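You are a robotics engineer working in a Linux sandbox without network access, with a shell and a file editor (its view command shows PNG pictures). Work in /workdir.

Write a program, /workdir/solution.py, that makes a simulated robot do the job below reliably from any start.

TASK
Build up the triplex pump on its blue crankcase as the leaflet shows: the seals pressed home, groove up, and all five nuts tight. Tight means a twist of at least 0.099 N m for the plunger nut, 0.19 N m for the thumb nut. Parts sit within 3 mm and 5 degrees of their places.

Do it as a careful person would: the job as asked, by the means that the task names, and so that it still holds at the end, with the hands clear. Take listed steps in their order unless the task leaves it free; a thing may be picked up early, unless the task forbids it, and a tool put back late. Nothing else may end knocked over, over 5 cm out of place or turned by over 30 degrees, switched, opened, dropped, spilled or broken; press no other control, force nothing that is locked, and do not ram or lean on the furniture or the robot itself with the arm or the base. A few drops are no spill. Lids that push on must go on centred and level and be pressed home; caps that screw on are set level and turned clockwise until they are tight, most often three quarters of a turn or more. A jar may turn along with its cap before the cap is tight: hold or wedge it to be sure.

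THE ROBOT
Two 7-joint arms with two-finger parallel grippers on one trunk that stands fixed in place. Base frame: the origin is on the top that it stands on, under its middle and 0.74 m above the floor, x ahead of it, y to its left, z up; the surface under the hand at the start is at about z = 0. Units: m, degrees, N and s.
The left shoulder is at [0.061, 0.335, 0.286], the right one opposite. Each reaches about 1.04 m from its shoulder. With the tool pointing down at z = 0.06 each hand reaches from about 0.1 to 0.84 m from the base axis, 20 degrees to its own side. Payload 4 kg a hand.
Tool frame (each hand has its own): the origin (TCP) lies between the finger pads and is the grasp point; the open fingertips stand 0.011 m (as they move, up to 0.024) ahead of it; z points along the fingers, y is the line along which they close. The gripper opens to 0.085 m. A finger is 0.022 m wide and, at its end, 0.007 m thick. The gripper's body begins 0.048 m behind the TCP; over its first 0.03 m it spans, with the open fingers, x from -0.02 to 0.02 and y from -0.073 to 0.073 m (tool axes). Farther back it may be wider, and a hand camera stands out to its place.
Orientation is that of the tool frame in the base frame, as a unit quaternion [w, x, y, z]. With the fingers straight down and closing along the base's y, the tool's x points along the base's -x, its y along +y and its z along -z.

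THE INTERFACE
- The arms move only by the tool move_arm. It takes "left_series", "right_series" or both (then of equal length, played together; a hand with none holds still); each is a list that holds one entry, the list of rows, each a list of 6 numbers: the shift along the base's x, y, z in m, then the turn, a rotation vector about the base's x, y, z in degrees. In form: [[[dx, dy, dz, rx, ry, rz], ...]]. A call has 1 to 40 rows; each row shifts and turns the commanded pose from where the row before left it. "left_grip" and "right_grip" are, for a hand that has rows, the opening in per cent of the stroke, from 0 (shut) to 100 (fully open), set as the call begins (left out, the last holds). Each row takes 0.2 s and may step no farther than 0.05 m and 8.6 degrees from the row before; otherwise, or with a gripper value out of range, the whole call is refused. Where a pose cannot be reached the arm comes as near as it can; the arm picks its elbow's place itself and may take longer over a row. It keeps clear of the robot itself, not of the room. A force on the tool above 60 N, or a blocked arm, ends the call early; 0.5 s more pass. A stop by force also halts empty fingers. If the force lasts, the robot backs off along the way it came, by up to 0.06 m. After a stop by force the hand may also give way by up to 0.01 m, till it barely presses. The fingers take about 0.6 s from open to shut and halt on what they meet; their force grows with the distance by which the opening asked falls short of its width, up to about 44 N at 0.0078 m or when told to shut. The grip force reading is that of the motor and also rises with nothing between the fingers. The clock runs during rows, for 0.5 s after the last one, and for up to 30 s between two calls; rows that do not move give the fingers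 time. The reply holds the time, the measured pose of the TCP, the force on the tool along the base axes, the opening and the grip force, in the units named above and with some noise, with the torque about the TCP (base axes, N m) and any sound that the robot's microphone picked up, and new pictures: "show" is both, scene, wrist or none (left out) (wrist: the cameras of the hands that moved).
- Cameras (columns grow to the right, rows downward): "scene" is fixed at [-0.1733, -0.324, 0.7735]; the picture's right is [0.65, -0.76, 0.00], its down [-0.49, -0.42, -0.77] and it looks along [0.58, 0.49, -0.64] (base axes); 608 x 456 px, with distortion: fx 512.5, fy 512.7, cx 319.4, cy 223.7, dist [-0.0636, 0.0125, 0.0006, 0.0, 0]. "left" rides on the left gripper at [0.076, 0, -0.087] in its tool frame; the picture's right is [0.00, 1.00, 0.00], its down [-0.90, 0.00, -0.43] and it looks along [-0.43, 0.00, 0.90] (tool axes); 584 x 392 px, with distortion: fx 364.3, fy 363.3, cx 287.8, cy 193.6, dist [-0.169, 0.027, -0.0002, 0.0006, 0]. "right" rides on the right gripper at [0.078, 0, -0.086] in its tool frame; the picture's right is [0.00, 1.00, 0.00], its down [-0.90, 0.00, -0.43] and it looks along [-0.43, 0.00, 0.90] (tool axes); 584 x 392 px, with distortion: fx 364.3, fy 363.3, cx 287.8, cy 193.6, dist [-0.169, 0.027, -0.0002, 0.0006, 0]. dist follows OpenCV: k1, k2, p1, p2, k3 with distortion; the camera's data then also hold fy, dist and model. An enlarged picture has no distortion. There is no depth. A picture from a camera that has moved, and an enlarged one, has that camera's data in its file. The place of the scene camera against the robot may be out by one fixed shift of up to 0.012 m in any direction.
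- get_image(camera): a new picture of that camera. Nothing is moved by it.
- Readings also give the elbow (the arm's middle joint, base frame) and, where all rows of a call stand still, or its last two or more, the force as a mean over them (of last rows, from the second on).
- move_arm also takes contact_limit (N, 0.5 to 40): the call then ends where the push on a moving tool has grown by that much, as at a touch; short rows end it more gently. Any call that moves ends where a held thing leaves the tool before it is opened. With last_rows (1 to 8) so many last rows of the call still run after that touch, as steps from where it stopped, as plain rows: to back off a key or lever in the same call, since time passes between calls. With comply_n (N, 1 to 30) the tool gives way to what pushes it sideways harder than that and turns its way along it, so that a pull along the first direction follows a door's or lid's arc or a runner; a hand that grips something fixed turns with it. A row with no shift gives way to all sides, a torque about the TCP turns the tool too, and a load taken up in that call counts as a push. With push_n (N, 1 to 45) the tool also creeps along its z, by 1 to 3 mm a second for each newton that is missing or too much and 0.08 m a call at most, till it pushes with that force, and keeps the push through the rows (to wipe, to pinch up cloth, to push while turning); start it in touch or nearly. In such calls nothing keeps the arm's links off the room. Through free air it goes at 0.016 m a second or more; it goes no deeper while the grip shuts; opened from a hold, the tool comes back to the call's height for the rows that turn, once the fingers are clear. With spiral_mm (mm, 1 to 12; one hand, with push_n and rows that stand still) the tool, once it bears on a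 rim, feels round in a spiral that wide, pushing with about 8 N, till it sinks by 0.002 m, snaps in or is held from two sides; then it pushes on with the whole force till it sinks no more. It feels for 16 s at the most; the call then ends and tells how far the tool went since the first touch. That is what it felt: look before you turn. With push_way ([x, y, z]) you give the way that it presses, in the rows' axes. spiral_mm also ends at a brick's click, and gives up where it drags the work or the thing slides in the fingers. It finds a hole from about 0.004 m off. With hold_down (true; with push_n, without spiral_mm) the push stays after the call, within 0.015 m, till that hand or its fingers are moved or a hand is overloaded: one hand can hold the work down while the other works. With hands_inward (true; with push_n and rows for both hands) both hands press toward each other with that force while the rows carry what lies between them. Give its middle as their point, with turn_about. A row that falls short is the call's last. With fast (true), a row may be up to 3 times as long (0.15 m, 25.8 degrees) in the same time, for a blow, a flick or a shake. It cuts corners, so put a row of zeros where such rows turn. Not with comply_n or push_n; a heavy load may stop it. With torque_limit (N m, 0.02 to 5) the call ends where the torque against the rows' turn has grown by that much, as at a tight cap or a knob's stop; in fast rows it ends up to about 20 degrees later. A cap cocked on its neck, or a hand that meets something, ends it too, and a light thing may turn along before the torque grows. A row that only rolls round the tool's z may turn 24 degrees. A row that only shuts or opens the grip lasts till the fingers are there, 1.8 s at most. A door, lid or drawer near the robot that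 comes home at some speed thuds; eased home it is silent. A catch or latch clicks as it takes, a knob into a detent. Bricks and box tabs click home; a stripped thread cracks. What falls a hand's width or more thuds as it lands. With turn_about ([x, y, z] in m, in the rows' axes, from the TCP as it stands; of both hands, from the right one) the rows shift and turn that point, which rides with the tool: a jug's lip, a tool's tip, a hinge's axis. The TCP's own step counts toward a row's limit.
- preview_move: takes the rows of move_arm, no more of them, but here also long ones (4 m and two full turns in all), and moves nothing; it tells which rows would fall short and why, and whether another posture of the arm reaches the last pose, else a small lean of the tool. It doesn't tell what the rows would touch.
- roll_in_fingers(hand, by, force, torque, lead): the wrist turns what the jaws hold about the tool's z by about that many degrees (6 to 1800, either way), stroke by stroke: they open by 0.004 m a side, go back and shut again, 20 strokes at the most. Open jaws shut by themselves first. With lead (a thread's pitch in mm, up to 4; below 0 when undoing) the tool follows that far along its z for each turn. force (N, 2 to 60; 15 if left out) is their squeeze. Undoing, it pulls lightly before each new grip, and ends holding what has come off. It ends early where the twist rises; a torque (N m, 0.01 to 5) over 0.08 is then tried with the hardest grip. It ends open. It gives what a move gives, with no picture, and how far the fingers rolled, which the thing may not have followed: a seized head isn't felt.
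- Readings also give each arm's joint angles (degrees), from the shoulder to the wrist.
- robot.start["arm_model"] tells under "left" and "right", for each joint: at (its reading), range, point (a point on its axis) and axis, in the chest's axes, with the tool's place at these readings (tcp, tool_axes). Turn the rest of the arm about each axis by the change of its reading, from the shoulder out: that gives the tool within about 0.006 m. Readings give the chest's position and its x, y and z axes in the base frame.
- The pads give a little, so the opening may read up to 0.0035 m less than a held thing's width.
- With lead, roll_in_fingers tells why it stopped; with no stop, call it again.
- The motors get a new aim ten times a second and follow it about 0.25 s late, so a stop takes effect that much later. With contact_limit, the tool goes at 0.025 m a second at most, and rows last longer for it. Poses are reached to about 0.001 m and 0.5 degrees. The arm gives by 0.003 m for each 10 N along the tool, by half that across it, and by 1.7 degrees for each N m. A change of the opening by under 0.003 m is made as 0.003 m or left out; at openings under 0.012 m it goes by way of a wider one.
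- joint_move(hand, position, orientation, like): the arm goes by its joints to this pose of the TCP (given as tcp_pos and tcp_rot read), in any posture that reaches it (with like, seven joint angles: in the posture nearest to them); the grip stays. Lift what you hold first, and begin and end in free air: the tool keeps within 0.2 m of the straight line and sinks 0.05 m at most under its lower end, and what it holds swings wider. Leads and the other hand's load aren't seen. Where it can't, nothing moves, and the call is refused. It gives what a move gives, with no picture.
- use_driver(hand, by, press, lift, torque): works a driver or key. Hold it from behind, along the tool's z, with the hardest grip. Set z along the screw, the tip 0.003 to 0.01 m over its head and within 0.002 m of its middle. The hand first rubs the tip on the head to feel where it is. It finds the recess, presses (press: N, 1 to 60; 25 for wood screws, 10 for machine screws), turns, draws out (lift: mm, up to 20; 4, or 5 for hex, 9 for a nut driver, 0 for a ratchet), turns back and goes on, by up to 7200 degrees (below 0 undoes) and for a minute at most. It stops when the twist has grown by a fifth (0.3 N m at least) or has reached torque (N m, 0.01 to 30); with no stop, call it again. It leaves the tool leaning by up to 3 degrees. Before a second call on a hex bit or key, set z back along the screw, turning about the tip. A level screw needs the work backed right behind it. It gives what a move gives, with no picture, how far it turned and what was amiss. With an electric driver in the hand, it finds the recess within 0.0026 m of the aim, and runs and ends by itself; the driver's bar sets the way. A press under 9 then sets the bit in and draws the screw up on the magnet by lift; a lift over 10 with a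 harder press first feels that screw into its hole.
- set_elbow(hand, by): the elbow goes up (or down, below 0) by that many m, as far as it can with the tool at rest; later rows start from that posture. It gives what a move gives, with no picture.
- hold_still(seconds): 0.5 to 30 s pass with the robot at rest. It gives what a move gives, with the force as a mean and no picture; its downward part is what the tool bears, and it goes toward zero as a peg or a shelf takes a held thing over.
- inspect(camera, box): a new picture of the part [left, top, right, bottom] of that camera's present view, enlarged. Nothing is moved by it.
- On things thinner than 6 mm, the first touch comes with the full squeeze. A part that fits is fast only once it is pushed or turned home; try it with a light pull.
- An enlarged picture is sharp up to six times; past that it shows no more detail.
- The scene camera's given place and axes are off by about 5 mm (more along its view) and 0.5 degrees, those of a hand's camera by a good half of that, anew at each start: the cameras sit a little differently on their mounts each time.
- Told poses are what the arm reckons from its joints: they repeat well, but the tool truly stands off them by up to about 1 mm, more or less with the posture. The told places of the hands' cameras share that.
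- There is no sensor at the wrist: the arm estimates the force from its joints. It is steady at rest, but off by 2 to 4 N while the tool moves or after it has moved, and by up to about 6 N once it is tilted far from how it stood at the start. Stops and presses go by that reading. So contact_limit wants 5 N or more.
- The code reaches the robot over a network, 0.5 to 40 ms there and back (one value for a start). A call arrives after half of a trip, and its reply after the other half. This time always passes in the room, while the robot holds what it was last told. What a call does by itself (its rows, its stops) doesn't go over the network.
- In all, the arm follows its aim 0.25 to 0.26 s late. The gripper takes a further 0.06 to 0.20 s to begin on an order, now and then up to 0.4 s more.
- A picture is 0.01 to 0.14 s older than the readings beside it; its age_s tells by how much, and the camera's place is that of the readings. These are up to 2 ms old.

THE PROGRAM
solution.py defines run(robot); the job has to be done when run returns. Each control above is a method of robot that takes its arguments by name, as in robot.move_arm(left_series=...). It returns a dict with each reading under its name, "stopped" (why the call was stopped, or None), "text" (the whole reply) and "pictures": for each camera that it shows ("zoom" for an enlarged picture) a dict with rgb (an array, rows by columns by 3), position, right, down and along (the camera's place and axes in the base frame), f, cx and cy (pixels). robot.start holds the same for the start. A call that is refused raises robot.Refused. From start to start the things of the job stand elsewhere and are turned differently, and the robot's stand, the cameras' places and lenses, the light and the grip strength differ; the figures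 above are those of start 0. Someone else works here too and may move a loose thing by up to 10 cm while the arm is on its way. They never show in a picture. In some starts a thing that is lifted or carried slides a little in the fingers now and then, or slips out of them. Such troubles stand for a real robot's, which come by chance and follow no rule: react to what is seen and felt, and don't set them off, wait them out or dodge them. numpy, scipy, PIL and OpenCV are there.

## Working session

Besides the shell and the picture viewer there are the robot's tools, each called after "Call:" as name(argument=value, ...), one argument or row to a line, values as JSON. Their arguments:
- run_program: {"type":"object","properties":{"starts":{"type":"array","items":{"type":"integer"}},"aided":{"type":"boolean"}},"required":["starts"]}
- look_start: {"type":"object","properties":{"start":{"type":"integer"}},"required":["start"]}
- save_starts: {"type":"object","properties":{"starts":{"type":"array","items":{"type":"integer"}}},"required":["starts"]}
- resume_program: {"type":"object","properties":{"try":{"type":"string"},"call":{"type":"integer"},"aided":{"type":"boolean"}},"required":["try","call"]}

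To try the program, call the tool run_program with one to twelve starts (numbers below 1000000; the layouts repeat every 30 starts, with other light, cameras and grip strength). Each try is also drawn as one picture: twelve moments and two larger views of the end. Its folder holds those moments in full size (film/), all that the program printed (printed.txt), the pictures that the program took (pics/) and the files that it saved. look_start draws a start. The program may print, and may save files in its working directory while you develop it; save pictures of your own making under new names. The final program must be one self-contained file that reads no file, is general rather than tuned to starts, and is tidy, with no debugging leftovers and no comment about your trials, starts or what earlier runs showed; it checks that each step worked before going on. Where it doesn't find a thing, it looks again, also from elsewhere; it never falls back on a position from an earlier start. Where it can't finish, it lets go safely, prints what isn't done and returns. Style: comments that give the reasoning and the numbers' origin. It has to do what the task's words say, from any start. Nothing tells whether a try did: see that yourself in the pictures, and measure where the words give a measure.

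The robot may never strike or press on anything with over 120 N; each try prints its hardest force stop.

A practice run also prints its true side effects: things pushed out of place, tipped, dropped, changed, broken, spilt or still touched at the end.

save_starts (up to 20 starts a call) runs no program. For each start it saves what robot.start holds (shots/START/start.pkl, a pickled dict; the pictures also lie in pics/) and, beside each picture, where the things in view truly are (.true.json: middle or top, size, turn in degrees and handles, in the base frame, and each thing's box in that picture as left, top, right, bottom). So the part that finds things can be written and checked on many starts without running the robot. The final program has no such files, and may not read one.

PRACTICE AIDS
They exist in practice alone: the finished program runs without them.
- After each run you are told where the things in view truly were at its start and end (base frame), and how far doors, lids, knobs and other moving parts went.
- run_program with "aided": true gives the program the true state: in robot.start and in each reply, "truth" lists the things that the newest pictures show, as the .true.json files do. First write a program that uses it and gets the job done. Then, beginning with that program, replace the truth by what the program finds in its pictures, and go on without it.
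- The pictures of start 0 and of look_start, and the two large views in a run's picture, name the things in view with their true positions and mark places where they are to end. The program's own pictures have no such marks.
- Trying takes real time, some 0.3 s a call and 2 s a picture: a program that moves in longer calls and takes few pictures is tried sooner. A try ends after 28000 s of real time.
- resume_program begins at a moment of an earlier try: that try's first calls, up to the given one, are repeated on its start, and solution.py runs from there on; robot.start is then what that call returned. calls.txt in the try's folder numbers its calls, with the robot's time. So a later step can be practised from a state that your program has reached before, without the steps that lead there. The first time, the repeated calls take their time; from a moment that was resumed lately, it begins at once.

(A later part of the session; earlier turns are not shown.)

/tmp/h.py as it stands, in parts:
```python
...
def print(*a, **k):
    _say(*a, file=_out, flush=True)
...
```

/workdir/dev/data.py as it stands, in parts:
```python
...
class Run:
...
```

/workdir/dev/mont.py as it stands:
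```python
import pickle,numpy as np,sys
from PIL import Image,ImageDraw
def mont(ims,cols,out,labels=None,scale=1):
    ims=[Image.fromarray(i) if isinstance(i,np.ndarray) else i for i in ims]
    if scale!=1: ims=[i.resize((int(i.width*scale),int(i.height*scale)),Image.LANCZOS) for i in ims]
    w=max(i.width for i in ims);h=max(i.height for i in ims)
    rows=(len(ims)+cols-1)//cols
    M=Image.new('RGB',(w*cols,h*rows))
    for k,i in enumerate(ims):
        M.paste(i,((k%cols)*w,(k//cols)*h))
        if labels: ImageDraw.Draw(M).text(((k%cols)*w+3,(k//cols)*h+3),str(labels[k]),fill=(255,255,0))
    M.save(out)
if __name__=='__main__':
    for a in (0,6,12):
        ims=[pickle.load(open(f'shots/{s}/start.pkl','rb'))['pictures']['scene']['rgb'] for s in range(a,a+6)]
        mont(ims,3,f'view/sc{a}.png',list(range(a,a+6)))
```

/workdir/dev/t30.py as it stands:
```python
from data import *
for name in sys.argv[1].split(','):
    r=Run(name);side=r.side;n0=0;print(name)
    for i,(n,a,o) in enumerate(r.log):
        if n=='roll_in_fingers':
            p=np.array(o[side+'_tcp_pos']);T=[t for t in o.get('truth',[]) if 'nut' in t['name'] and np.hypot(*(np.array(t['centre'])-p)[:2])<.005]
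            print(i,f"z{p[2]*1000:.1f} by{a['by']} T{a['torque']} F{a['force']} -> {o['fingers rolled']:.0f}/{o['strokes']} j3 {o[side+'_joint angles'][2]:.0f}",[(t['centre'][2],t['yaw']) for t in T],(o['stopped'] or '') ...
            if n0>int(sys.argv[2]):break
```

Call:
run_program(
  starts=[1,16,2,8],
  aided=true,
)

```text
start 1: the program ran to its end; ended at 1808 s after 398 calls; force stops 0; side effects: none; picture: runs/015_start1/film.png
truly, at the start (base frame, m): ceramic plunger middle [0.434, 0.381, 0.02], turned -117.0 degrees; brass ring middle [0.182, 0.397, 0.005], turned -101.0 degrees; ceramic plunger middle [0.283, 0.336, 0.02], turned 23.0 degrees; brass ring middle [0.254, 0.231, 0.005], turned -124.0 degrees; ceramic plunger middle [0.194, 0.24, 0.02], turned -52.0 degrees; brass ring middle [0.224, -0.098, 0.005], turned 126.0 degrees; pump manifold middle [0.412, 0.039, 0.028], turned -87.0 degrees; plunger nut middle [0.389, 0.636, 0.007], turned -75.0 degrees; plunger seal middle [0.479, 0.146, 0.005], turned -93.0 degrees; plunger nut middle [0.479, 0.429, 0.007], turned -104.0 degrees; plunger seal middle [0.133, 0.071, 0.005], turned 179.0 degrees; plunger nut middle [0.28, 0.556, 0.007], turned -12.0 degrees; plunger seal middle [0.476, -0.036, 0.005], turned -159.0 degrees; thumb nut middle [0.352, 0.583, 0.007], turned -96.0 degrees; thumb nut middle [0.462, 0.257, 0.007], turned -70.0 degrees; push pin middle [0.347, -0.135, 0.016], turned -90.0 degrees
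truly, at the end (base frame, m): brass ring middle [0.36, 0.269, 0.053], turned 137.0 degrees; brass ring middle [0.36, 0.309, 0.053], turned -164.0 degrees; brass ring middle [0.36, 0.229, 0.053], turned 106.0 degrees; pump manifold middle [0.36, 0.27, 0.086], turned -90.0 degrees; thumb nut middle [0.36, 0.192, 0.116], turned 114.0 degrees; thumb nut middle [0.36, 0.348, 0.116], turned 180.0 degrees; leaflet middle [0.616, 0.287, 0.133], turned -87.0 degrees

start 16: the program ran to its end; ended at 1921 s after 463 calls; force stops 0; side effects: none; picture: runs/015_start16/film.png
truly, at the start (base frame, m): brass ring middle [0.279, -0.415, 0.005], turned -140.0 degrees; ceramic plunger middle [0.024, -0.115, 0.02], turned 176.0 degrees; brass ring middle [0.244, -0.23, 0.005], turned -40.0 degrees; ceramic plunger middle [0.43, -0.102, 0.02], turned -86.0 degrees; brass ring middle [0.551, -0.42, 0.005], turned -139.0 degrees; pump manifold middle [0.709, -0.266, 0.028], turned -115.0 degrees; plunger nut middle [0.149, 0.029, 0.007], turned 69.0 degrees; plunger seal middle [0.488, -0.305, 0.005], turned 167.0 degrees; plunger nut middle [0.323, -0.389, 0.007], turned 127.0 degrees; plunger seal middle [0.496, -0.183, 0.005], turned -108.0 degrees; plunger nut middle [0.364, -0.063, 0.007], turned -150.0 degrees; plunger seal middle [0.413, -0.588, 0.005], turned 140.0 degrees; thumb nut middle [0.165, -0.11, 0.007], turned 19.0 degrees; thumb nut middle [0.151, -0.219, 0.007], turned -37.0 degrees; leaflet middle [0.552, -0.025, 0.133], turned -45.0 degrees; safety catch middle [0.594, -0.535, 0.01], turned -45.0 degrees
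truly, at the end (base frame, m): ceramic plunger middle [0.347, -0.191, 0.068], turned 149.0 degrees; brass ring middle [0.347, -0.19, 0.053], turned -162.0 degrees; ceramic plunger middle [0.318, -0.163, 0.068], turned 68.0 degrees; brass ring middle [0.318, -0.163, 0.053], turned -166.0 degrees; ceramic plunger middle [0.375, -0.219, 0.068], turned -133.0 degrees; brass ring middle [0.375, -0.219, 0.053], turned -174.0 degrees; pump manifold middle [0.347, -0.191, 0.086], turned -45.0 degrees; plunger seal middle [0.375, -0.219, 0.062], turned 121.0 degrees; thumb nut middle [0.402, -0.246, 0.116], turned -112.0 degrees; thumb nut middle [0.151, -0.219, 0.007], turned -37.0 degrees; leaflet middle [0.552, -0.025, 0.133], turned -45.0 degrees; push pin middle [0.624, -0.486, 0.016], turned -45.0 degrees

start 2: the program ran to its end; ended at 2051 s after 435 calls; force stops 0; side effects: none; picture: runs/015_start2/film.png
truly, at the start (base frame, m): ceramic plunger middle [0.202, 0.291, 0.02], turned 4.0 degrees; brass ring middle [0.147, 0.388, 0.005], turned 155.0 degrees; ceramic plunger middle [0.188, 0.457, 0.02], turned -116.0 degrees; brass ring middle [0.391, -0.035, 0.005], turned -47.0 degrees; ceramic plunger middle [0.283, 0.429, 0.02], turned -1.0 degrees; brass ring middle [0.122, 0.021, 0.005], turned -131.0 degrees; pump manifold middle [0.33, 0.046, 0.028], turned -177.0 degrees; plunger nut middle [0.416, 0.325, 0.007], turned -96.0 degrees; plunger seal middle [0.393, 0.438, 0.005], turned 106.0 degrees; plunger nut middle [0.209, 0.369, 0.007], turned 57.0 degrees; plunger seal middle [0.207, 0.067, 0.005], turned 67.0 degrees; plunger nut middle [0.406, 0.622, 0.007], turned 161.0 degrees; plunger seal middle [0.114, 0.186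, 0.005], turned 104.0 degrees; thumb nut middle [0.271, 0.52, 0.007], turned -94.0 degrees; push pin middle [0.297, -0.135, 0.016], turned -90.0 degrees; trigger spring middle [0.337, -0.175, 0.025], turned -90.0 degrees
truly, at the end (base frame, m): brass ring middle [0.31, 0.309, 0.053], turned -5.0 degrees; brass ring middle [0.31, 0.229, 0.053], turned -75.0 degrees; brass ring middle [0.311, 0.269, 0.053], turned 167.0 degrees; pump manifold middle [0.31, 0.269, 0.086], turned 90.0 degrees; thumb nut middle [0.31, 0.348, 0.116], turned 145.0 degrees; thumb nut middle [0.31, 0.192, 0.116], turned 115.0 degrees; leaflet middle [0.576, 0.284, 0.133], turned -90.0 degrees

start 8: the program ran to its end; ended at 1656 s after 367 calls; force stops 0; side effects: none; picture: runs/015_start8/film.png
truly, at the start (base frame, m): ceramic plunger middle [0.566, -0.35, 0.02], turned 115.0 degrees; brass ring middle [0.722, -0.368, 0.005], turned 17.0 degrees; brass ring middle [0.275, -0.393, 0.005], turned -131.0 degrees; ceramic plunger middle [0.311, -0.233, 0.02], turned 116.0 degrees; brass ring middle [0.384, -0.37, 0.005], turned -165.0 degrees; pump manifold middle [0.524, -0.139, 0.028], turned -60.0 degrees; plunger nut middle [0.248, -0.221, 0.007], turned 13.0 degrees; plunger seal middle [0.698, -0.415, 0.005], turned -135.0 degrees; plunger nut middle [0.398, -0.006, 0.007], turned -118.0 degrees; plunger seal middle [0.609, -0.459, 0.005], turned 14.0 degrees; plunger seal middle [0.495, -0.346, 0.005], turned -46.0 degrees; thumb nut middle [0.225, -0.088, 0.007], turned -154.0 degrees; thumb nut middle [0.356, -0.277, 0.007], turned 48.0 degrees; leaflet middle [0.607, -0.001, 0.133], turned -45.0 degrees; push pin middle [0.694, -0.486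, 0.016], turned -45.0 degrees; safety catch middle [0.665, -0.535, 0.01], turned -45.0 degrees
truly, at the end (base frame, m): ceramic plunger middle [0.417, -0.191, 0.068], turned 69.0 degrees; brass ring middle [0.418, -0.191, 0.053], turned -67.0 degrees; brass ring middle [0.389, -0.162, 0.053], turned -165.0 degrees; brass ring middle [0.446, -0.219, 0.053], turned 160.0 degrees; pump manifold middle [0.418, -0.191, 0.086], turned -45.0 degrees; plunger seal middle [0.389, -0.163, 0.062], turned -120.0 degrees; plunger seal middle [0.417, -0.191, 0.062], turned -22.0 degrees; plunger seal middle [0.446, -0.219, 0.062], turned -41.0 degrees; thumb nut middle [0.472, -0.246, 0.116], turned 80.0 degrees; thumb nut middle [0.362, -0.136, 0.116], turned 75.0 degrees; leaflet middle [0.607, -0.001, 0.133], turned -45.0 degrees
```

```bash
cd /workdir; for s in 1 16 2 8; do echo == $s; cat runs/015_start$s/printed.txt | cut -c1-200; grep -n "TROUBLE\|SHORT\|REFUSED\|^real\|stray\|set down" runs/015_start$s/debug.txt | cut -c1-170 | head -40; done
```

```text
== 1
45:set down [ 0.2102  0.0897 -0.0001] 0 140 lean 24.1427882232843 [ 0.0911 -0.5419 -0.0086]
71:set down [ 0.3291  0.45   -0.0001] 0 140 lean 8.012235421437964 [ 0.6365 -0.2791  0.0914]
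195:set down [ 0.2991  0.48   -0.0001] 0 210 lean 23.816631138405228 [ 0.3732  0.8352 -0.0086]
221:set down [ 0.2402  0.0898 -0.0001] 0 60 lean 32.251679772729375 [ 0.3526 -0.2482 -0.0086]
284:TROUBLE the fingers did not close on the seal
297:set down [ 0.2102  0.0897 -0.0001] 0 130 lean 8.049983705542473 [-0.2861 -0.0748 -0.3086]
387:real 2404 from 10:28:24
== 16
46:set down [ 0.2001 -0.0412 -0.0001] 0 220 lean 32.129357848437394 [-0.207   0.0612  0.2724]
67:   REFUSED joint_move it found no way there; nothing moved
81:set down [ 0.2001 -0.0412 -0.0001] 0 90 lean -0.00022925326953782132 [ 0.3151  0.289  -0.1276]
217:TROUBLE the fingers did not close on the brass ring
230:set down [ 0.3263 -0.4234 -0.0001] 0 170 lean 16.135988736243235 [-0.7943 -0.3579  0.4724]
262:set down [ 0.2001 -0.0412 -0.0001] 0 50 lean 0.0 [ 0.1734 -0.2254  0.0724]
345:TROUBLE the part slipped from the fingers
364:TROUBLE the part slipped from the fingers
409:set down [ 0.1788 -0.0623 -0.0001] 0 230 lean 7.742233972687643 [ 0.5724 -0.4344 -0.0276]
437:TROUBLE there is no way to the crankcase
440:TROUBLE there is no way to the crankcase
443:TROUBLE there is no way to the crankcase
446:TROUBLE there is no way to the crankcase
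449:TROUBLE there is no way to the crankcase
452:TROUBLE there is no way to the crankcase
455:TROUBLE there is no way to the crankcase
458:TROUBLE there is no way to the crankcase
461:TROUBLE there is no way to the crankcase
464:TROUBLE there is no way to the crankcase
467:TROUBLE there is no way to the crankcase
470:TROUBLE there is no way to the crankcase
473:real 2566 from 10:28:25
== 2
29:set down [0.3697 0.5094 0.    ] 0 260 lean 7.9023565130495115 [ 0.7951  0.4676 -0.2092]
55:set down [0.2196 0.5692 0.    ] 0 220 lean 16.012224853797704 [ 0.37   -2.039  -0.0092]
81:set down [0.4301 0.2395 0.    ] 0 100 lean 23.999916873371433 [ 0.3696 -1.0887 -0.2092]
168:set down [0.3398 0.4793 0.    ] 0 270 lean 32.02459993706398 [ 0.2354 -0.1372  0.1908]
224:set down [ 0.1604 -0.0009  0.    ] 0 180 lean 16.09831138802346 [ 0.039  -1.5173  0.0908]
252:set down [0.1596 0.5991 0.    ] 0 200 lean 32.04567815186391 [ 0.2283 -0.1317 -0.2092]
318:set down [0.1603 0.0591 0.    ] 0 90 lean 23.933209098708176 [-0.2016 -0.0933 -0.2092]
395:set down [0.1596 0.5991 0.    ] 0 220 lean 32.04832802921507 [-0.0478  0.4181  0.1908]
429:real 2643 from 10:28:23
== 8
128:set down [ 0.2905 -0.0635 -0.    ] 0 160 lean 8.126704011606051 [-0.0179  0.4725 -0.0582]
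193:TROUBLE the part slipped from the fingers
202:TROUBLE the fingers did not close on the brass ring
215:set down [ 0.3543 -0.3817 -0.    ] 0 180 lean 7.909979611767 [0.1259 0.5502 0.0418]
355:real 2311 from 10:28:23
```

```bash
cd /workdir && sed -n '335,442p' runs/015_start16/debug.txt | cut -c1-190; cat runs/015_start*/printed.txt
```

```text
lowered seal 0.04 high 1.6
   #347 move_ r1 t1505.3 p[ 0.3198 -0.1623  0.083 ] F[0.1 0.8 1.1] Tz-0.15 w0.044 q[ 35  23   3 130  -2  27 -75] 
   #348 move_ r2 t1506.2 p[ 0.3211 -0.1622  0.1007] F[ 1.1  0.7 -0.5] Tz-0.1 w0.044 q[ 35  20   3 129  -2  31 -75] 
   #349 move_ r1 t1507.2 p[ 0.3213 -0.162   0.1008] F[-0.4  1.4  0. ] Tz-0.03 w0.022 q[ 35  21   3 128  -2  32 -75] 
   #350 move_ r23 t1510.9 p[ 0.3207 -0.1628  0.0915] F[-1.7 -0.6  4.1] Tz-0.13 w0.0236 q[ 35  22   3 129  -2  30 -75] stopped in row 16 (right hand): the force on the tool changed by as much
pressed 24 0.5 None
   #351 move_ r1 t1511.6 p[ 0.3197 -0.161   0.0936] F[ 0.4 -0.2 -0.9] Tz-0.15 w0.022 q[ 35  22   3 129  -3  29 -75] 
   #352 move_ r19 t1515.3 p[ 0.3203 -0.1612  0.091 ] F[-1.8  0.   3.5] Tz-0.23 w0.022 q[ 35  22   3 129  -3  29 -75] stopped in row 16 (right hand): the force on the tool changed by as much 
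pressed 38 0.0 None
   #353 move_ r1 t1515.9 p[ 0.3199 -0.1614  0.0934] F[ 0.   2.1 -0.5] Tz-0.08 w0.0224 q[ 35  22   3 129  -3  29 -75] stopped in row 1 (right hand): the held thing left the tool; the commande
TROUBLE the part slipped from the fingers
   #354 move_ r1 t1517.1 p[ 0.3201 -0.1615  0.0935] F[-0.2  2.3 -0.8] Tz-0.09 w0.0444 q[ 35  22   3 129  -3  29 -75] 
   #355 move_ r4 t1518.5 p[ 0.3197 -0.1613  0.1839] F[ 0.5  0.3 -1.3] Tz-0.03 w0.0444 q[ 36  10   4 121  -1  49 -77] 
   #356 move_ r17 t1522.8 p[ 0.3529 -0.1289  0.1739] F[-0.7  0.2  0.7] Tz-0.15 w0.0848 q[ 29  30 -12  97   8  74   1] 
seen seal 0.04 [ 0.1413 -0.1375  2.0712] 147 0.87
   #359 move_ r17 t1527.7 p[ 0.3198 -0.162   0.1652] F[0.3 1.  0.1] Tz-0.19 w0.0448 q[ 37  12   5 123  -2  45 -76] 
   #360 move_ r18 t1531.9 p[ 0.3195 -0.1614  0.0851] F[ 0.4 -0.1  1.3] Tz-0.2 w0.0448 q[ 36  23   4 130  -4  28 -74] 
   #361 move_ r1 t1533.4 p[ 0.3189 -0.1617  0.0852] F[-1.8 -0.8  1.9] Tz-0.07 w0.0281 q[ 36  23   4 130  -4  28 -74] 
   #362 move_ r8 t1535.0 p[ 0.3189 -0.1616  0.0851] F[-1.  -0.9  2. ] Tz-0.12 w0.0281 q[ 36  23   4 129  -4  28 -74] stopped in row 5 (right hand): the force on the tool changed by as much a
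lowered seal 0.04 high 1.9
   #363 move_ r1 t1536.2 p[ 0.3193 -0.1614  0.0853] F[0.2 0.7 0.5] Tz-0.12 w0.044 q[ 35  23   4 130  -4  27 -74] 
   #364 move_ r2 t1537.2 p[ 0.32   -0.1613  0.1004] F[-0.3  0.2 -0.8] Tz-0.1 w0.044 q[ 36  20   4 129  -4  30 -74] 
   #365 move_ r1 t1538.3 p[ 0.3198 -0.1613  0.1003] F[ 0.3  0.3 -0.8] Tz-0.08 w0.022 q[ 36  20   4 129  -3  31 -74] 
   #366 move_ r23 t1541.9 p[ 0.3202 -0.161   0.0905] F[-0.8  1.2  1. ] Tz-0.18 w0.032 q[ 36  22   4 129  -3  29 -74] stopped in row 15 (right hand): the force on the tool changed by as much 
pressed 24 -0.5 None
   #367 move_ r1 t1543.2 p[ 0.32   -0.1622  0.0953] F[ 0.8 -0.4 -1.2] Tz-0.12 w0.0224 q[ 36  21   4 129  -4  29 -74] 
   #368 move_ r19 t1547.0 p[ 0.3203 -0.1616  0.0913] F[-0.3 -0.4  2.9] Tz-0.08 w0.022 q[ 36  22   4 130  -4  28 -74] stopped in row 17 (right hand): the force on the tool changed by as much 
pressed 38 0.3 None
   #369 move_ r1 t1547.6 p[ 0.319  -0.1625  0.0939] F[-0.1  0.7 -0.4] Tz-0.16 w0.0224 q[ 36  21   4 129  -4  29 -74] stopped in row 1 (right hand): the held thing left the tool; the commande
TROUBLE the part slipped from the fingers
   #370 move_ r1 t1548.7 p[ 0.3192 -0.1625  0.0939] F[-0.1  0.2 -0.5] Tz-0.15 w0.0444 q[ 36  21   4 129  -4  29 -74] 
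   #371 move_ r4 t1550.2 p[ 0.3188 -0.1626  0.1847] F[-0.4  1.  -0.5] Tz-0.21 w0.0444 q[ 37  10   6 122  -2  49 -76] 
   #372 move_ r17 t1554.6 p[ 0.3536 -0.1286  0.1739] F[-0.9  1.2  1.1] Tz-0.21 w0.0848 q[ 29  30 -11  96   8  74   2] 
seen seal 0.04 [-0.1598  0.1583  1.7748] 160 0.94
   #375 move_ r17 t1559.4 p[ 0.32   -0.1615  0.1657] F[0.7 0.9 0. ] Tz-0.06 w0.0444 q[ 38  12   6 123  -2  45 -75] 
   #376 move_ r18 t1563.6 p[ 0.3203 -0.1615  0.0856] F[-0.4 -0.1  0.9] Tz-0.15 w0.0444 q[ 36  23   5 130  -4  27 -73] 
   #377 move_ r1 t1564.7 p[ 0.3195 -0.1621  0.0857] F[-2.  -1.8  1.2] Tz-0.06 w0.0281 q[ 36  23   5 130  -4  28 -73] 
   #378 move_ r8 t1566.5 p[ 0.3195 -0.1621  0.0856] F[-1.1 -1.3  0.3] Tz-0.07 w0.0281 q[ 36  23   5 130  -4  28 -73] stopped in row 6 (right hand): the force on the tool changed by as much a
lowered seal 0.04 high 1.6
   #379 move_ r1 t1567.4 p[ 0.3201 -0.1618  0.0854] F[-0.1 -0.7  0. ] Tz-0.21 w0.0436 q[ 36  23   5 130  -4  28 -73] 
   #380 move_ r2 t1568.3 p[ 0.3199 -0.1611  0.101 ] F[ 1.3  0.5 -1.4] Tz-0.21 w0.0436 q[ 37  20   6 129  -4  31 -74] 
   #381 move_ r1 t1569.5 p[ 0.3198 -0.1611  0.1009] F[ 0.9  0.3 -1.2] Tz-0.22 w0.0216 q[ 37  20   6 129  -4  31 -74] 
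   #382 move_ r23 t1573.3 p[ 0.3201 -0.1611  0.0898] F[0.8 0.4 0.6] Tz-0.21 w0.0316 q[ 37  22   6 129  -4  29 -74] stopped in row 16 (right hand): the force on the tool changed by as much as
pressed 24 -1.2 None
   #383 move_ r1 t1574.6 p[ 0.3202 -0.1618  0.0953] F[-0.4 -0.3 -0.9] Tz-0.22 w0.0224 q[ 37  21   6 129  -4  30 -73] 
   #384 move_ r19 t1578.6 p[ 0.321  -0.1611  0.0914] F[1.4 0.8 1.1] Tz-0.23 w0.0284 q[ 37  22   6 129  -4  29 -73] stopped in row 17 (right hand): the force on the tool changed by as much as
pressed 38 0.4 None
   #385 move_ r1 t1579.9 p[ 0.3198 -0.1619  0.0941] F[-0.3  0.6 -0.6] Tz-0.17 w0.0216 q[ 37  22   6 129  -4  30 -73] 
   #386 move_ r3 t1581.2 p[ 0.3193 -0.1624  0.1638] F[ 0.3  0.6 -0.3] Tz-0.09 w0.0444 q[ 38  12   7 124  -2  44 -75] 
   #387 move_ r17 t1585.5 p[ 0.3522 -0.1293  0.1713] F[-0.4  0.3  0.8] Tz-0.14 w0.0848 q[ 29  30 -11  97   8  74   2] 
seen seal 0.04 [ 0.078  -0.0763  1.6553] 147 0.87
   #390 move_ r27 t1592.0 p[ 0.7041 -0.2789  0.1148] F[-0.5 -0.2 -0.2] Tz-0.19 w0.058 q[  15   57   28   53  -24   74 -106] 
identify manifold 0/65:209/222~0
pick manifold [ 0.7114 -0.2649  0.    ] 0 65 pose 64.5226982127627 0.0
   #393 move_ r17 t1596.5 p[ 0.7109 -0.2658  0.0446] F[0.3 0.5 1.8] Tz-0.21 w0.058 q[  16   63   27   55  -25   68 -108] 
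   #394 move_ r1 t1598.0 p[ 0.7106 -0.2655  0.0443] F[0.  0.2 1.6] Tz-0.12 w0.042 q[  16   63   26   55  -25   68 -108] 
   #395 move_ r3 t1599.1 p[ 0.7106 -0.2659  0.0814] F[ 0.4 -0.2 -5.1] Tz-0.24 w0.042 q[  16   60   27   53  -24   72 -109] 
   #396 move_ r28 t1605.4 p[ 0.3479 -0.1918  0.1764] F[ 0.1  0.6 -4.9] Tz-0.04 w0.042 q[ 40  12  17 121  -5  48 -65] 
hold manifold [-0.9253 -0.     16.2975] -0.2 slid [ 1.2097 -0.8873 -0.2551] -0.4 share 0.33
   #399 move_ r38 t1613.1 p[ 0.3475 -0.1912  0.1022] F[-1.   0.8 -2. ] Tz-0.12 w0.042 q[ 38  21  16 127 -12  33 -58] stopped in row 35 (right hand): the force on the tool changed by as much 
lowered manifold 0.0 high -0.1
   #400 move_ r1 t1614.4 p[ 0.3477 -0.1923  0.1024] F[-0.5  0.2  0.9] Tz-0.23 w0.0588 q[ 39  21  17 127 -11  33 -59] 
   #401 move_ r3 t1615.5 p[ 0.3477 -0.1915  0.165 ] F[ 0.3  1.5 -1.1] Tz-0.2 w0.0588 q[ 42  13  19 122  -6  46 -64] 
   #402 move_ r17 t1619.9 p[ 0.3818 -0.1578  0.2086] F[-0.4  0.4 -0.9] Tz-0.17 w0.0853 q[32 27  0 93  4 79 12] 
seen manifold 0.0 [ 0.1747 -0.1727  1.5776] 175 0.85
   #405 move_ r11 t1623.6 p[ 0.1787 -0.0963  0.0991] F[0.5 0.2 0.4] Tz-0.2 w0.0416 q[ 55  21  -8 130   2  37 -14] 
identify thumb nut 0/-0:145/168~3 90/68:-45/148~49 180/-1:33/223~25 90/-180:-27/146~0
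pick thumb nut [ 0.1667 -0.1088  0.    ] 0 0 pose 230.0 8.0
   #408 move_ r16 t1628.6 p[ 0.1683 -0.1079  0.0299] F[-0.6  0.4  1.8] Tz-0.29 w0.0416 q[ 58  32  -6 136   4  20 -17] 
   #409 move_ r1 t1630.2 p[ 0.1685 -0.1079  0.03  ] F[-0.8  0.6  1.8] Tz-0.23 w0.026 q[ 58  32  -6 136   4  20 -17] 
   #410 move_ r3 t1631.4 p[ 0.1681 -0.1084  0.0697] F[-0.3  0.5 -1. ] Tz-0.17 w0.026 q[ 56  25  -7 134   3  29 -16] 
   #411 move_ r9 t1633.8 p[ 0.1807 -0.0612  0.0699] F[ 0.7  1.2 -0.7] Tz-0.1 w0.026 q[ 58  28  -8 126   4  34 -18] 
   #412 move_ r3 t1634.9 p[ 0.1806 -0.062   0.0444] F[0.1 0.5 0.4] Tz-0.18 w0.026 q[ 58  32  -7 127   4  29 -19] 
   #413 move_ r21 t1638.5 p[ 0.1806 -0.0613  0.0299] F[-1.3  0.   1.4] Tz-0.19 w0.026 q[ 59  34  -7 128   5  26 -19] stopped in row 15 (right hand): the force on the tool changed by as much 
set down [ 0.1788 -0.0623 -0.0001] 0 230 lean 7.742233972687643 [ 0.5724 -0.4344 -0.0276]
   #414 move_ r1 t1639.8 p[ 0.1806 -0.0614  0.0299] F[-1.5  0.3  1.1] Tz-0.18 w0.042 q[ 59  34  -7 128   5  26 -19] 
   #415 move_ r3 t1640.9 p[ 0.1804 -0.0615  0.0807] F[ 0.2  0.7 -1. ] Tz-0.15 w0.042 q[ 57  26  -9 126   3  36 -18] 
   #416 move_ r9 t1643.4 p[ 0.1836 -0.0486  0.101 ] F[-0.3  0.5  0.5] Tz-0.15 w0.042 q[ 55  21 -13 129   9  31  -5] 
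identify thumb nut 0/-1:141/164~3 90/71:-48/145~39 180/-1:45/226~18 90/-171:-36/135~0
pick thumb nut [ 0.1803 -0.0636  0.    ] 0 -1 pose 250.0 0.0
   #419 move_ r16 t1648.4 p[ 0.1802 -0.0634  0.0311] F[0.4 0.9 0.8] Tz-0.1 w0.042 q[ 60  31  -7 135  14  14 -10] 
   #420 move_ r1 t1649.5 p[ 0.1801 -0.0635  0.0313] F[0.1 0.7 0.9] Tz-0.1 w0.0256 q[ 60  31  -7 135  14  14 -10] 
   #421 move_ r3 t1650.6 p[ 0.1804 -0.0637  0.072 ] F[ 0.2  0.  -1.9] Tz-0.18 w0.0256 q[ 56  24 -11 133  11  23  -7] 
   #422 move_ r22 t1655.6 p[ 0.4027 -0.2462  0.1664] F[-0.6 -0.1 -0.7] Tz-0.34 w0.0256 q[ 27  17  17 116  -6  48 -52] 
hold thumb nut [-0.1048  0.     24.2998] -0.1 slid [-0.3912 -0.9355 -1.0646] 0.2 share 0.57
   #425 move_ r18 t1658.9 p[ 0.4025 -0.246   0.1478] F[ 1.2 -0.1  1.6] Tz-0.16 w0.0252 q[ 26  19  16 118  -7  44 -51] stopped in row 13 (right hand): the force on the tool changed by as much
lowered thumb nut -0.078 high 1.1
   #426 move_ r1 t1660.0 p[ 0.4025 -0.2461  0.1477] F[ 1.1 -0.2  1.4] Tz-0.13 w0.0423 q[ 26  19  16 118  -7  44 -51] 
   #427 move_ r1 t1660.8 p[ 0.4037 -0.2457  0.1466] F[0.6 0.5 1.7] Tz-0.17 w0.0423 q[ 26  19  16 118  -7  44 -51] 
   #428 roll_ r t1722.1 p[ 0.4025 -0.2455  0.1458] F[ 0.2  1.1 -0.7] Tz-0.09 w0.0384 q[ 41  21  35 118 -16  46 -42]  fingers rolled: 720.0 strokes: 6
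   #429 move_ r1 t1722.9 p[ 0.4026 -0.2461  0.1448] F[-0.4 -1.  -0.7] Tz-0.24 w0.0384 q[ 41  21  35 119 -17  45 -41] 
   #430 roll_ r t1783.7 p[ 0.4024 -0.2457  0.1423] F[ 0.8 -0.2  0.4] Tz-0.29 w0.0384 q[ 40  21  34 119 -18  45 -40]  fingers rolled: 720.0 strokes: 6
   #431 move_ r1 t1784.5 p[ 0.403  -0.2459  0.1421] F[-0.4  0.5  0.2] Tz-0.11 w0.0384 q[ 40  21  35 119 -17  44 -41] 
   #432 roll_ r t1845.5 p[ 0.4025 -0.2464  0.14  ] F[ 0.3  0.  -0.3] Tz-0.24 w0.0384 q[ 39  21  34 120 -18  44 -40]  fingers rolled: 720.0 strokes: 6
   #433 move_ r1 t1846.2 p[ 0.4026 -0.2455  0.1401] F[ 0.3  0.2 -1.5] Tz-0.23 w0.0384 q[ 40  21  34 119 -17  44 -41] 
   #434 roll_ r t1861.3 p[ 0.4024 -0.246   0.14  ] F[0.8 1.5 0.2] Tz-0.15 w0.0388 q[ 50  24  48 120 -25  46 -87] the twist at the wrist rose to the torque asked for fingers rolled: 46.0 stro
   #435 move_ r1 t1862.0 p[ 0.4032 -0.2457  0.14  ] F[ 0.6  1.5 -0.3] Tz-0.17 w0.0388 q[ 50  24  48 119 -25  46 -87] 
   #436 roll_ r t1887.2 p[ 0.4021 -0.2461  0.141 ] F[ 0.7  0.7 -1.1] Tz-0.25 w0.0384 q[  55   27   57  120  -31   49 -140]  fingers rolled: 240.0 strokes: 3
   #437 move_ r1 t1888.0 p[ 0.4029 -0.2447  0.1388] F[-0.6  1.   0.3] Tz-0.13 w0.0384 q[  56   27   57  120  -31   49 -140] 
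   #438 roll_ r t1899.7 p[ 0.4034 -0.2456  0.1387] F[-0.2  0.7 -0.1] Tz-0.2 w0.0388 q[  56   28   58  120  -31   49 -141] the twist at the wrist rose to the torque asked for fingers rolled: 
screwed -0.557222222222223
   #439 move_ r2 t1900.6 p[ 0.4026 -0.2461  0.1651] F[ 0.4  0.1 -0.6] Tz-0.22 w0.0416 q[  59   25   61  118  -27   53 -145] 
TROUBLE there is no way to the crankcase
   #440 move_ r1 t1901.6 p[ 0.4026 -0.2462  0.1654] F[ 0.8  0.2 -1. ] Tz-0.24 w0.0416 q[  59   25   61  117  -27   53 -145] 
   #441 move_ r1 t1902.3 p[ 0.4031 -0.246   0.1854] F[ 0.5  1.1 -1.3] Tz-0.23 w0.0416 q[  61   23   63  116  -24   56 -147] 
TROUBLE there is no way to the crankcase
   #442 move_ r1 t1903.3 p[ 0.4031 -0.2461  0.1854] F[ 0.8  1.  -1.5] Tz-0.21 w0.0416 q[  61   23   63  116  -24   56 -147] 
   #443 move_ r1 t1904.0 p[ 0.4031 -0.2461  0.1854] F[ 0.9  1.  -1.3] Tz-0.21 w0.0416 q[  61   23   63  116  -24   56 -147] 
```

```bash
cd /workdir && for s in 1 16 2 8; do echo == $s; grep -h "^seen" runs/015_start$s/debug.txt | python3 -c "
import sys,re
print(*[(lambda m:f'{m[1][:2]}{m[1][-1]}:{float(m[2].split()[2]):.1f}/{m[4]}')(re.match(r'seen ([a-z ]+) \S+ \[(.*)\] (\S+) (\S+)',l)) for l in sys.stdin])"; grep -h "^pressed\|^screwed\|^lowered" runs/015_start$s/debug.txt | sed 's/lowered.*high/L/; s/screwed \(.....\).*/S\1/' | tr '\n' ';'; echo; grep -h "^hold manifold" runs/015_start$s/debug.txt; done; python3 dev/t30.py 015_start1,015_start2 40 | cut -c1-130
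```

```text
== 1
plr:1.1/0.74 plr:1.3/0.70 plr:1.4/0.69 plt:1.1/0.59 plt:1.0/0.79 plt:0.7/0.73 brg:0.5/0.87 brg:1.2/0.84 brg:1.3/0.91 sel:1.1/0.87 sel:0.9/0.87 sel:0.9/0.86 mad:1.3/0.81 tht:1.7/0.82 tht:2.1/0.83
L 0.8;L 0.1;L 0.9;L 0.7;S-1.03;L 0.8;S-0.51;L 1.0;S-1.14;L 0.5;L 0.1;L 0.1;L 1.4;pressed 24 -0.3 snap;L 1.4;pressed 24 -0.2 snap;L 1.5;pressed 24 0.2 snap;L 0.1;L 0.5;S0.203;L 0.7;S0.234;
hold manifold [ 0.0296 -0.     17.0001] 0.3 slid [ 0.2427 -0.1768  0.4711] 0.2 share 0.3
== 16
plr:0.9/0.69 plr:0.6/0.69 plr:1.4/0.73 plt:1.1/0.63 plt:1.1/0.64 plt:1.1/0.78 brg:0.4/0.91 brg:-0.6/0.89 brg:0.2/0.91 sel:0.8/0.90 sel:0.8/0.90 sel:2.1/0.87 sel:1.8/0.94 sel:1.7/0.87 mad:1.6/0.85
L 0.7;L 1.3;L 1.3;L 1.4;S-1.77;L 1.8;S-1.92;L 3.1;L 0.7;S-1.85;L 0.9;L 0.4;L 0.8;L 1.6;pressed 24 0.0 snap;L 1.6;pressed 24 0.1 snap;L 30.6;L 1.6;pressed 24 0.5 None;pressed 38 0.0 None;L 1.9;pressed 24 -0.5 None;pressed 38 0.3 None;L 1.6;pressed 24 -1.2 None;pressed 38 0.4 None;L -0.1;L 1.1;S-0.55;
hold manifold [-0.9253 -0.     16.2975] -0.2 slid [ 1.2097 -0.8873 -0.2551] -0.4 share 0.33
== 2
plr:0.9/0.69 plr:1.0/0.66 plr:0.8/0.66 plt:0.6/0.81 plt:1.0/0.75 plt:0.9/0.69 brg:0.5/0.95 brg:0.0/0.92 brg:0.9/0.89 sel:1.2/0.88 sel:0.8/0.88 sel:1.2/0.91 mad:1.6/0.79 tht:2.2/0.83 tht:1.8/0.86
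L 0.3;L 0.7;L 0.3;L 0.6;S-1.37;L 0.4;S-1.74;L -0.8;S-1.56;L -1.6;L -0.3;L -0.1;L 1.3;pressed 24 -0.4 snap;L 1.2;pressed 24 -0.3 snap;L 0.9;pressed 24 -0.4 snap;L -0.0;L 4.4;L -0.8;S-0.92;L -0.6;S-0.26;
hold manifold [ 0.9199 -0.     18.5965] 0.2 slid [ 0.616  -0.0172  0.5268] -0.8 share 0.28
== 8
plr:1.0/0.64 plr:0.9/0.68 plr:0.9/0.67 plt:1.1/0.68 plt:1.1/0.80 plt:1.0/0.73 brg:-0.2/0.95 brg:0.4/0.90 brg:0.3/0.89 sel:1.0/0.91 sel:1.0/0.90 sel:0.9/0.92 mad:0.7/0.80 tht:1.8/0.84 tht:1.5/0.88
L 51.6;L 2.6;L 1.3;L 1.2;L 1.7;S-0.43;L 1.8;S-0.43;L 1.4;S-0.43;L 0.7;L 1.1;L 0.8;L 2.2;pressed 24 0.1 snap;L 1.9;pressed 24 -0.3 snap;L 2.1;pressed 24 -0.1 snap;L -0.4;L 0.4;S0.156;L 1.0;S0.064;
hold manifold [-0.184   0.     18.0999] -0.0 slid [ 0.1088 -0.273  -0.7544] -0.8 share 0.33
015_start1
111 z120.7 by720 T0.18 F30 -> 720/6 j3 -43 [(0.099, -156.0)] 
113 z118.9 by720 T0.18 F30 -> 720/6 j3 -44 [(0.097, -163.0)] 
115 z115.5 by720 T0.18 F30 -> 720/6 j3 -44 [(0.094, -164.0)] 
117 z116.4 by240 T0.18 F30 -> 2/2 j3 -45 [(0.094, -168.0)] the twist at the wrist rose to the torque asked fo
119 z117.2 by240 T0.18 F30 -> 168/5 j3 -43 [(0.094, -170.0)] the twist at the wrist rose to the torque asked fo
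121 z115.9 by240 T0.18 F30 -> 58/4 j3 -61 [(0.094, -172.0)] the twist at the wrist rose to the torque asked fo
140 z120.6 by720 T0.18 F30 -> 720/6 j3 -41 [(0.1, 164.0)] 
142 z118.9 by720 T0.18 F30 -> 720/6 j3 -40 [(0.097, 166.0)] 
144 z115.2 by720 T0.18 F30 -> 720/6 j3 -39 [(0.095, 166.0)] 
146 z116.3 by240 T0.18 F30 -> 12/2 j3 -46 [(0.094, 144.0)] the twist at the wrist rose to the torque asked fo
148 z116.5 by240 T0.18 F30 -> 31/2 j3 -39 [(0.094, 143.0)] the twist at the wrist rose to the torque asked fo
165 z121.5 by720 T0.18 F30 -> 720/6 j3 -52 [(0.1, 14.0)] 
167 z118.9 by720 T0.18 F30 -> 720/6 j3 -51 [(0.097, 15.0)] 
169 z114.3 by720 T0.18 F30 -> 720/6 j3 -52 [(0.095, 14.0)] 
171 z116.9 by240 T0.18 F30 -> 11/2 j3 -58 [(0.094, -6.0)] the twist at the wrist rose to the torque asked fo
173 z116.9 by240 T0.18 F30 -> 240/6 j3 -68 [(0.094, -11.0)] 
175 z116.2 by240 T0.18 F30 -> 17/2 j3 -72 [(0.094, -11.0)] the twist at the wrist rose to the torque asked fo
358 z145.9 by720 T0.3 F30 -> 720/6 j3 -42 [(0.121, 135.0)] 
360 z142.4 by720 T0.3 F30 -> 720/6 j3 -40 [(0.118, 136.0)] 
362 z140.3 by720 T0.3 F30 -> 720/6 j3 -41 [(0.116, 135.0)] 
364 z139.1 by720 T0.3 F30 -> 11/2 j3 -46 [(0.116, 117.0)] the twist at the wrist rose to the torque asked fo
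366 z140.3 by240 T0.3 F30 -> 2/2 j3 -47 [(0.116, 114.0)] the twist at the wrist rose to the torque asked fo
383 z145.9 by720 T0.3 F30 -> 720/6 j3 -55 [(0.121, -164.0)] 
385 z143.6 by720 T0.3 F30 -> 720/6 j3 -55 [(0.118, -165.0)] 
387 z140.0 by720 T0.3 F30 -> 720/6 j3 -54 [(0.116, -165.0)] 
389 z139.8 by720 T0.3 F30 -> 1/2 j3 -57 [(0.116, -178.0)] the twist at the wrist rose to the torque asked fo
391 z139.6 by240 T0.3 F30 -> 1/2 j3 -58 [(0.116, 180.0)] the twist at the wrist rose to the torque asked fo
015_start2
120 z120.8 by720 T0.18 F30 -> 720/5 j3 -94 [(0.099, 166.0)] 
122 z118.9 by720 T0.18 F30 -> 720/5 j3 -94 [(0.097, 166.0)] 
124 z115.8 by720 T0.18 F30 -> 720/5 j3 -93 [(0.094, 167.0)] 
126 z116.1 by240 T0.18 F30 -> 2/2 j3 -53 [(0.094, 157.0)] the twist at the wrist rose to the torque asked fo
128 z117.1 by240 T0.18 F30 -> 208/4 j3 -61 [(0.094, 154.0)] the twist at the wrist rose to the torque asked fo
130 z117.4 by240 T0.18 F30 -> 140/4 j3 -60 [(0.094, 153.0)] the twist at the wrist rose to the torque asked fo
149 z119.2 by720 T0.18 F30 -> 720/5 j3 -102 [(0.1, 36.0)] 
151 z118.1 by720 T0.18 F30 -> 720/5 j3 -102 [(0.097, 42.0)] 
153 z116.8 by720 T0.18 F30 -> 720/5 j3 -102 [(0.095, 44.0)] 
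155 z117.9 by240 T0.18 F30 -> 240/3 j3 -122 [(0.094, 17.0)] 
157 z116.5 by240 T0.18 F30 -> 240/8 j3 -78 [(0.094, 14.0)] 
159 z116.3 by240 T0.12 F30 -> 2/2 j3 -77 [(0.094, 14.0)] the twist at the wrist rose to the torque asked fo
161 z116.1 by240 T0.12 F30 -> 2/2 j3 -77 [(0.094, 14.0)] the twist at the wrist rose to the torque asked fo
192 z122.7 by720 T0.18 F30 -> 720/6 j3 -62 [(0.099, -76.0)] 
194 z117.8 by720 T0.18 F30 -> 720/6 j3 -61 [(0.097, -76.0)] 
196 z116.1 by720 T0.18 F30 -> 720/6 j3 -61 [(0.094, -74.0)] 
198 z116.8 by240 T0.18 F30 -> 181/5 j3 -71 [(0.094, -81.0)] the twist at the wrist rose to the torque asked fo
200 z118.2 by240 T0.18 F30 -> 240/3 j3 -76 [(0.094, -83.0)] 
202 z116.4 by240 T0.12 F30 -> 0/2 j3 -76 [(0.094, -83.0)] the twist at the wrist rose to the torque asked fo
378 z144.0 by720 T0.3 F30 -> 720/5 j3 -97 [(0.121, 135.0)] 
380 z142.2 by720 T0.3 F30 -> 720/5 j3 -96 [(0.118, 135.0)] 
382 z138.6 by720 T0.3 F30 -> 720/5 j3 -96 [(0.116, 135.0)] 
384 z139.6 by720 T0.3 F30 -> 11/2 j3 -58 [(0.116, 118.0)] the twist at the wrist rose to the torque asked fo
386 z140.8 by240 T0.3 F30 -> 208/5 j3 -53 [(0.116, 116.0)] the twist at the wrist rose to the torque asked fo
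388 z141.2 by240 T0.3 F30 -> 201/4 j3 -58 [(0.116, 115.0)] the twist at the wrist rose to the torque asked fo
418 z144.6 by720 T0.3 F30 -> 720/5 j3 -12 [(0.121, 164.0)] 
420 z141.4 by720 T0.3 F30 -> 720/5 j3 -13 [(0.118, 165.0)] 
422 z140.2 by720 T0.3 F30 -> 720/6 j3 -68 [(0.116, 164.0)] 
424 z140.2 by720 T0.3 F30 -> 11/2 j3 -73 [(0.116, 147.0)] the twist at the wrist rose to the torque asked fo
426 z141.6 by240 T0.3 F30 -> 141/4 j3 -67 [(0.116, 146.0)] the twist at the wrist rose to the torque asked fo
428 z140.2 by240 T0.3 F30 -> 29/2 j3 -75 [(0.116, 145.0)] the twist at the wrist rose to the torque asked fo
```

```bash
cd /workdir && sed -n '286,335p' runs/015_start16/debug.txt | cut -c1-250 | grep -v "^identify" | tail -32; python3 - <<'E'
import sys;sys.path.insert(0,'dev')
from data import *
r=Run('015_start16')
for i,(n,a,o) in enumerate(r.log):
    if i>300 and n=='inspect':
        print(i,[(t['centre'],t['foot_top_z'],t['tilt']) for t in o.get('truth',[]) if 'seal' in t['name']])
E
```

```text
   #313 move_ r17 t1437.8 p[ 0.4088 -0.1855  0.1739] F[-0.5  1.1  1.5] Tz-0.11 w0.0848 q[ 20  32 -11  93  11  75  10] 
seen seal -0.04 [ 0.1925 -0.1899  0.8146] 153 0.90
   #316 move_ r11 t1441.4 p[ 0.5125 -0.1813  0.0952] F[-0.1 -0.7  0.6] Tz-0.15 w0.0448 q[ 16  37  -3  97   2  46 -10] 
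pick seal [ 0.4965 -0.1831  0.    ] 0 0 pose 190.0 0.0
   #319 move_ r17 t1446.9 p[ 0.4966 -0.183   0.0249] F[-0.5  0.4  0.8] Tz-0.12 w0.0448 q[ 16  43  -3 103   3  34 -11] 
   #320 move_ r1 t1448.3 p[ 0.4966 -0.1829  0.0249] F[-0.6  0.2  0.3] Tz-0.13 w0.0281 q[ 16  43  -3 103   3  34 -11] 
   #321 move_ r3 t1449.4 p[ 0.496  -0.1831  0.0644] F[ 0.7  0.6 -0.1] Tz-0.07 w0.0281 q[ 16  38  -3 102   2  40 -11] 
   #322 move_ r13 t1452.6 p[ 0.3477 -0.1899  0.1589] F[ 0.8 -0.9 -0.4] Tz-0.2 w0.0281 q[ 34  14  10 122  -4  44 -67] 
hold seal [-0.1184  0.     20.4002] 0.1 slid [-0.1704 -0.802  -1.0053] 0.2 share 0.76
   #325 move_ r38 t1460.4 p[ 0.3476 -0.1905  0.0835] F[0.4 0.7 1.9] Tz-0.02 w0.0281 q[ 32  24   8 128  -7  28 -64] stopped in row 36 (right hand): the force on the tool changed by as much as was asked; the commanded pose now 
lowered seal 0.0 high 1.6
   #326 move_ r1 t1461.7 p[ 0.3476 -0.1905  0.0834] F[0.8 1.  0.2] Tz-0.02 w0.044 q[ 32  24   8 128  -7  28 -64] 
   #327 move_ r2 t1462.6 p[ 0.3482 -0.1904  0.1008] F[ 0.8  1.  -0.8] Tz-0.24 w0.044 q[ 32  21   8 127  -6  32 -64] 
   #328 move_ r1 t1463.7 p[ 0.3482 -0.1903  0.1006] F[ 0.7  1.  -1. ] Tz-0.23 w0.022 q[ 32  21   8 127  -6  32 -64] 
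   #329 move_ r23 t1467.6 p[ 0.3485 -0.1902  0.0911] F[0.2 0.1 3.5] Tz-0.09 w0.022 q[ 32  23   8 127  -6  30 -64] stopped in row 17 (right hand): the force on the tool changed by as much as was asked; the commanded pose now  heard: snap
pressed 24 0.1 snap
   #330 move_ r1 t1468.3 p[ 0.3481 -0.1905  0.0942] F[ 1.1  1.  -0.5] Tz-0.16 w0.022 q[ 32  22   8 127  -6  30 -64] 
   #331 move_ r3 t1469.5 p[ 0.3475 -0.1904  0.1646] F[-0.1  0.6 -0.7] Tz-0.24 w0.044 q[ 34  13  10 122  -3  45 -67] 
   #332 move_ r17 t1473.8 p[ 0.3805 -0.1567  0.1732] F[-0.4  0.4  0.5] Tz-0.22 w0.0848 q[26 31 -9 95  8 74  7] 
seen seal 0.0 [ 0.1248 -0.1217  0.7988] 154 0.90
   #335 move_ r17 t1478.7 p[ 0.4241 -0.5981  0.094 ] F[0.  0.2 0.2] Tz-0.08 w0.0448 q[-27  35  14 103 -12  44   7] 
pick seal [ 0.4138 -0.5872  0.    ] 0 0 pose 140.0 0.0
   #338 move_ r17 t1484.0 p[ 0.4141 -0.5877  0.0237] F[-0.3  0.   1. ] Tz-0.02 w0.0448 q[-28  41  12 108 -15  32  10] 
   #339 move_ r1 t1485.2 p[ 0.4141 -0.5878  0.0242] F[-0.3 -0.3  2.4] Tz-0.08 w0.0281 q[-28  41  12 108 -15  32  10] 
   #340 move_ r3 t1486.3 p[ 0.4135 -0.5878  0.062 ] F[-0.5 -0.9 -0.8] Tz-0.02 w0.0281 q[-27  37  13 107 -13  38   8] 
   #341 move_ r20 t1490.9 p[ 0.3205 -0.1616  0.1563] F[-0.3  0.1  0.3] Tz-0.11 w0.0281 q[ 35  13   3 124  -1  43 -76] 
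hold seal [-0.586 -0.    19.7  ] 0.0 slid [-0.1814 -0.4664 -0.8687] 0.2 share 0.73
   #344 move_ r38 t1496.2 p[ 0.3203 -0.162   0.1119] F[0.3 0.1 1.7] Tz-0.05 w0.0281 q[ 34  19   3 128  -2  33 -75] stopped in row 23 (right hand): the force on the tool changed by as much as was asked; the commanded pose now 
lowered seal 0.04 high 30.6
   #345 move_ r2 t1502.5 p[ 0.319  -0.1626  0.083 ] F[0.5 0.3 1.4] Tz-0.06 w0.0281 q[ 35  23   3 130  -2  27 -76] stopped in row 2 (right hand): it sank and bears again, or is held from two sides; the commanded pose is now t the right tool went since
   #346 move_ r8 t1504.1 p[ 0.319  -0.1625  0.0829] F[-0.2  0.4  2.2] Tz-0.11 w0.0281 q[ 35  23   3 130  -2  27 -75] stopped in row 5 (right hand): the force on the tool changed by as much as was asked; the commanded pose now l
lowered seal 0.04 high 1.6
305 [([0.376, -0.219, 0.139], [0.135, 0.144], 0), ([0.496, -0.183, 0.005], [0.0, 0.009], 0), ([0.413, -0.588, 0.005], [0.0, 0.009], 0)]
315 [([0.375, -0.219, 0.062], [0.058, 0.067], 0), ([0.496, -0.183, 0.005], [0.0, 0.009], 0), ([0.413, -0.588, 0.005], [0.0, 0.009], 0)]
318 [([0.375, -0.219, 0.062], [0.058, 0.067], 0), ([0.496, -0.183, 0.005], [0.0, 0.009], 0), ([0.413, -0.588, 0.005], [0.0, 0.009], 0)]
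324 [([0.375, -0.219, 0.062], [0.058, 0.067], 0), ([0.347, -0.19, 0.139], [0.134, 0.143], 0), ([0.413, -0.588, 0.005], [0.0, 0.009], 0)]
334 [([0.375, -0.219, 0.062], [0.058, 0.067], 0), ([0.346, -0.191, 0.062], [0.058, 0.067], 0), ([0.413, -0.588, 0.005], [0.0, 0.009], 0)]
337 [([0.375, -0.219, 0.062], [0.058, 0.067], 0), ([0.346, -0.191, 0.062], [0.058, 0.067], 0), ([0.413, -0.588, 0.005], [0.0, 0.009], 0)]
343 [([0.375, -0.219, 0.062], [0.058, 0.067], 0), ([0.346, -0.191, 0.062], [0.058, 0.067], 0), ([0.319, -0.162, 0.137], [0.132, 0.141], 0)]
358 [([0.375, -0.219, 0.062], [0.058, 0.067], 0), ([0.346, -0.191, 0.062], [0.058, 0.067], 0), ([0.318, -0.163, 0.064], [0.059, 0.068], 0)]
374 [([0.375, -0.219, 0.062], [0.058, 0.067], 0), ([0.346, -0.191, 0.062], [0.058, 0.067], 0), ([0.318, -0.162, 0.064], [0.059, 0.068], 0)]
389 [([0.375, -0.219, 0.062], [0.058, 0.067], 0), ([0.346, -0.191, 0.062], [0.058, 0.067], 0), ([0.318, -0.163, 0.064], [0.059, 0.068], 0)]
392 [([0.375, -0.219, 0.062], [0.058, 0.067], 0), ([0.346, -0.191, 0.062], [0.058, 0.067], 0), ([0.318, -0.163, 0.064], [0.059, 0.068], 0)]
398 [([0.375, -0.219, 0.062], [0.058, 0.067], 0), ([0.346, -0.191, 0.062], [0.058, 0.067], 0), ([0.318, -0.163, 0.064], [0.059, 0.068], 0)]
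404 [([0.375, -0.219, 0.062], [0.058, 0.067], 0), ([0.346, -0.191, 0.062], [0.058, 0.067], 0), ([0.318, -0.163, 0.063], [0.059, 0.068], 0)]
407 [([0.375, -0.219, 0.062], [0.058, 0.067], 0), ([0.346, -0.191, 0.062], [0.058, 0.067], 0), ([0.318, -0.163, 0.063], [0.059, 0.068], 0)]
418 [([0.375, -0.219, 0.062], [0.058, 0.067], 0), ([0.346, -0.191, 0.062], [0.058, 0.067], 0), ([0.318, -0.163, 0.063], [0.059, 0.068], 0)]
424 [([0.375, -0.219, 0.062], [0.058, 0.067], 0), ([0.346, -0.191, 0.062], [0.058, 0.067], 0), ([0.318, -0.163, 0.063], [0.059, 0.068], 0)]
```

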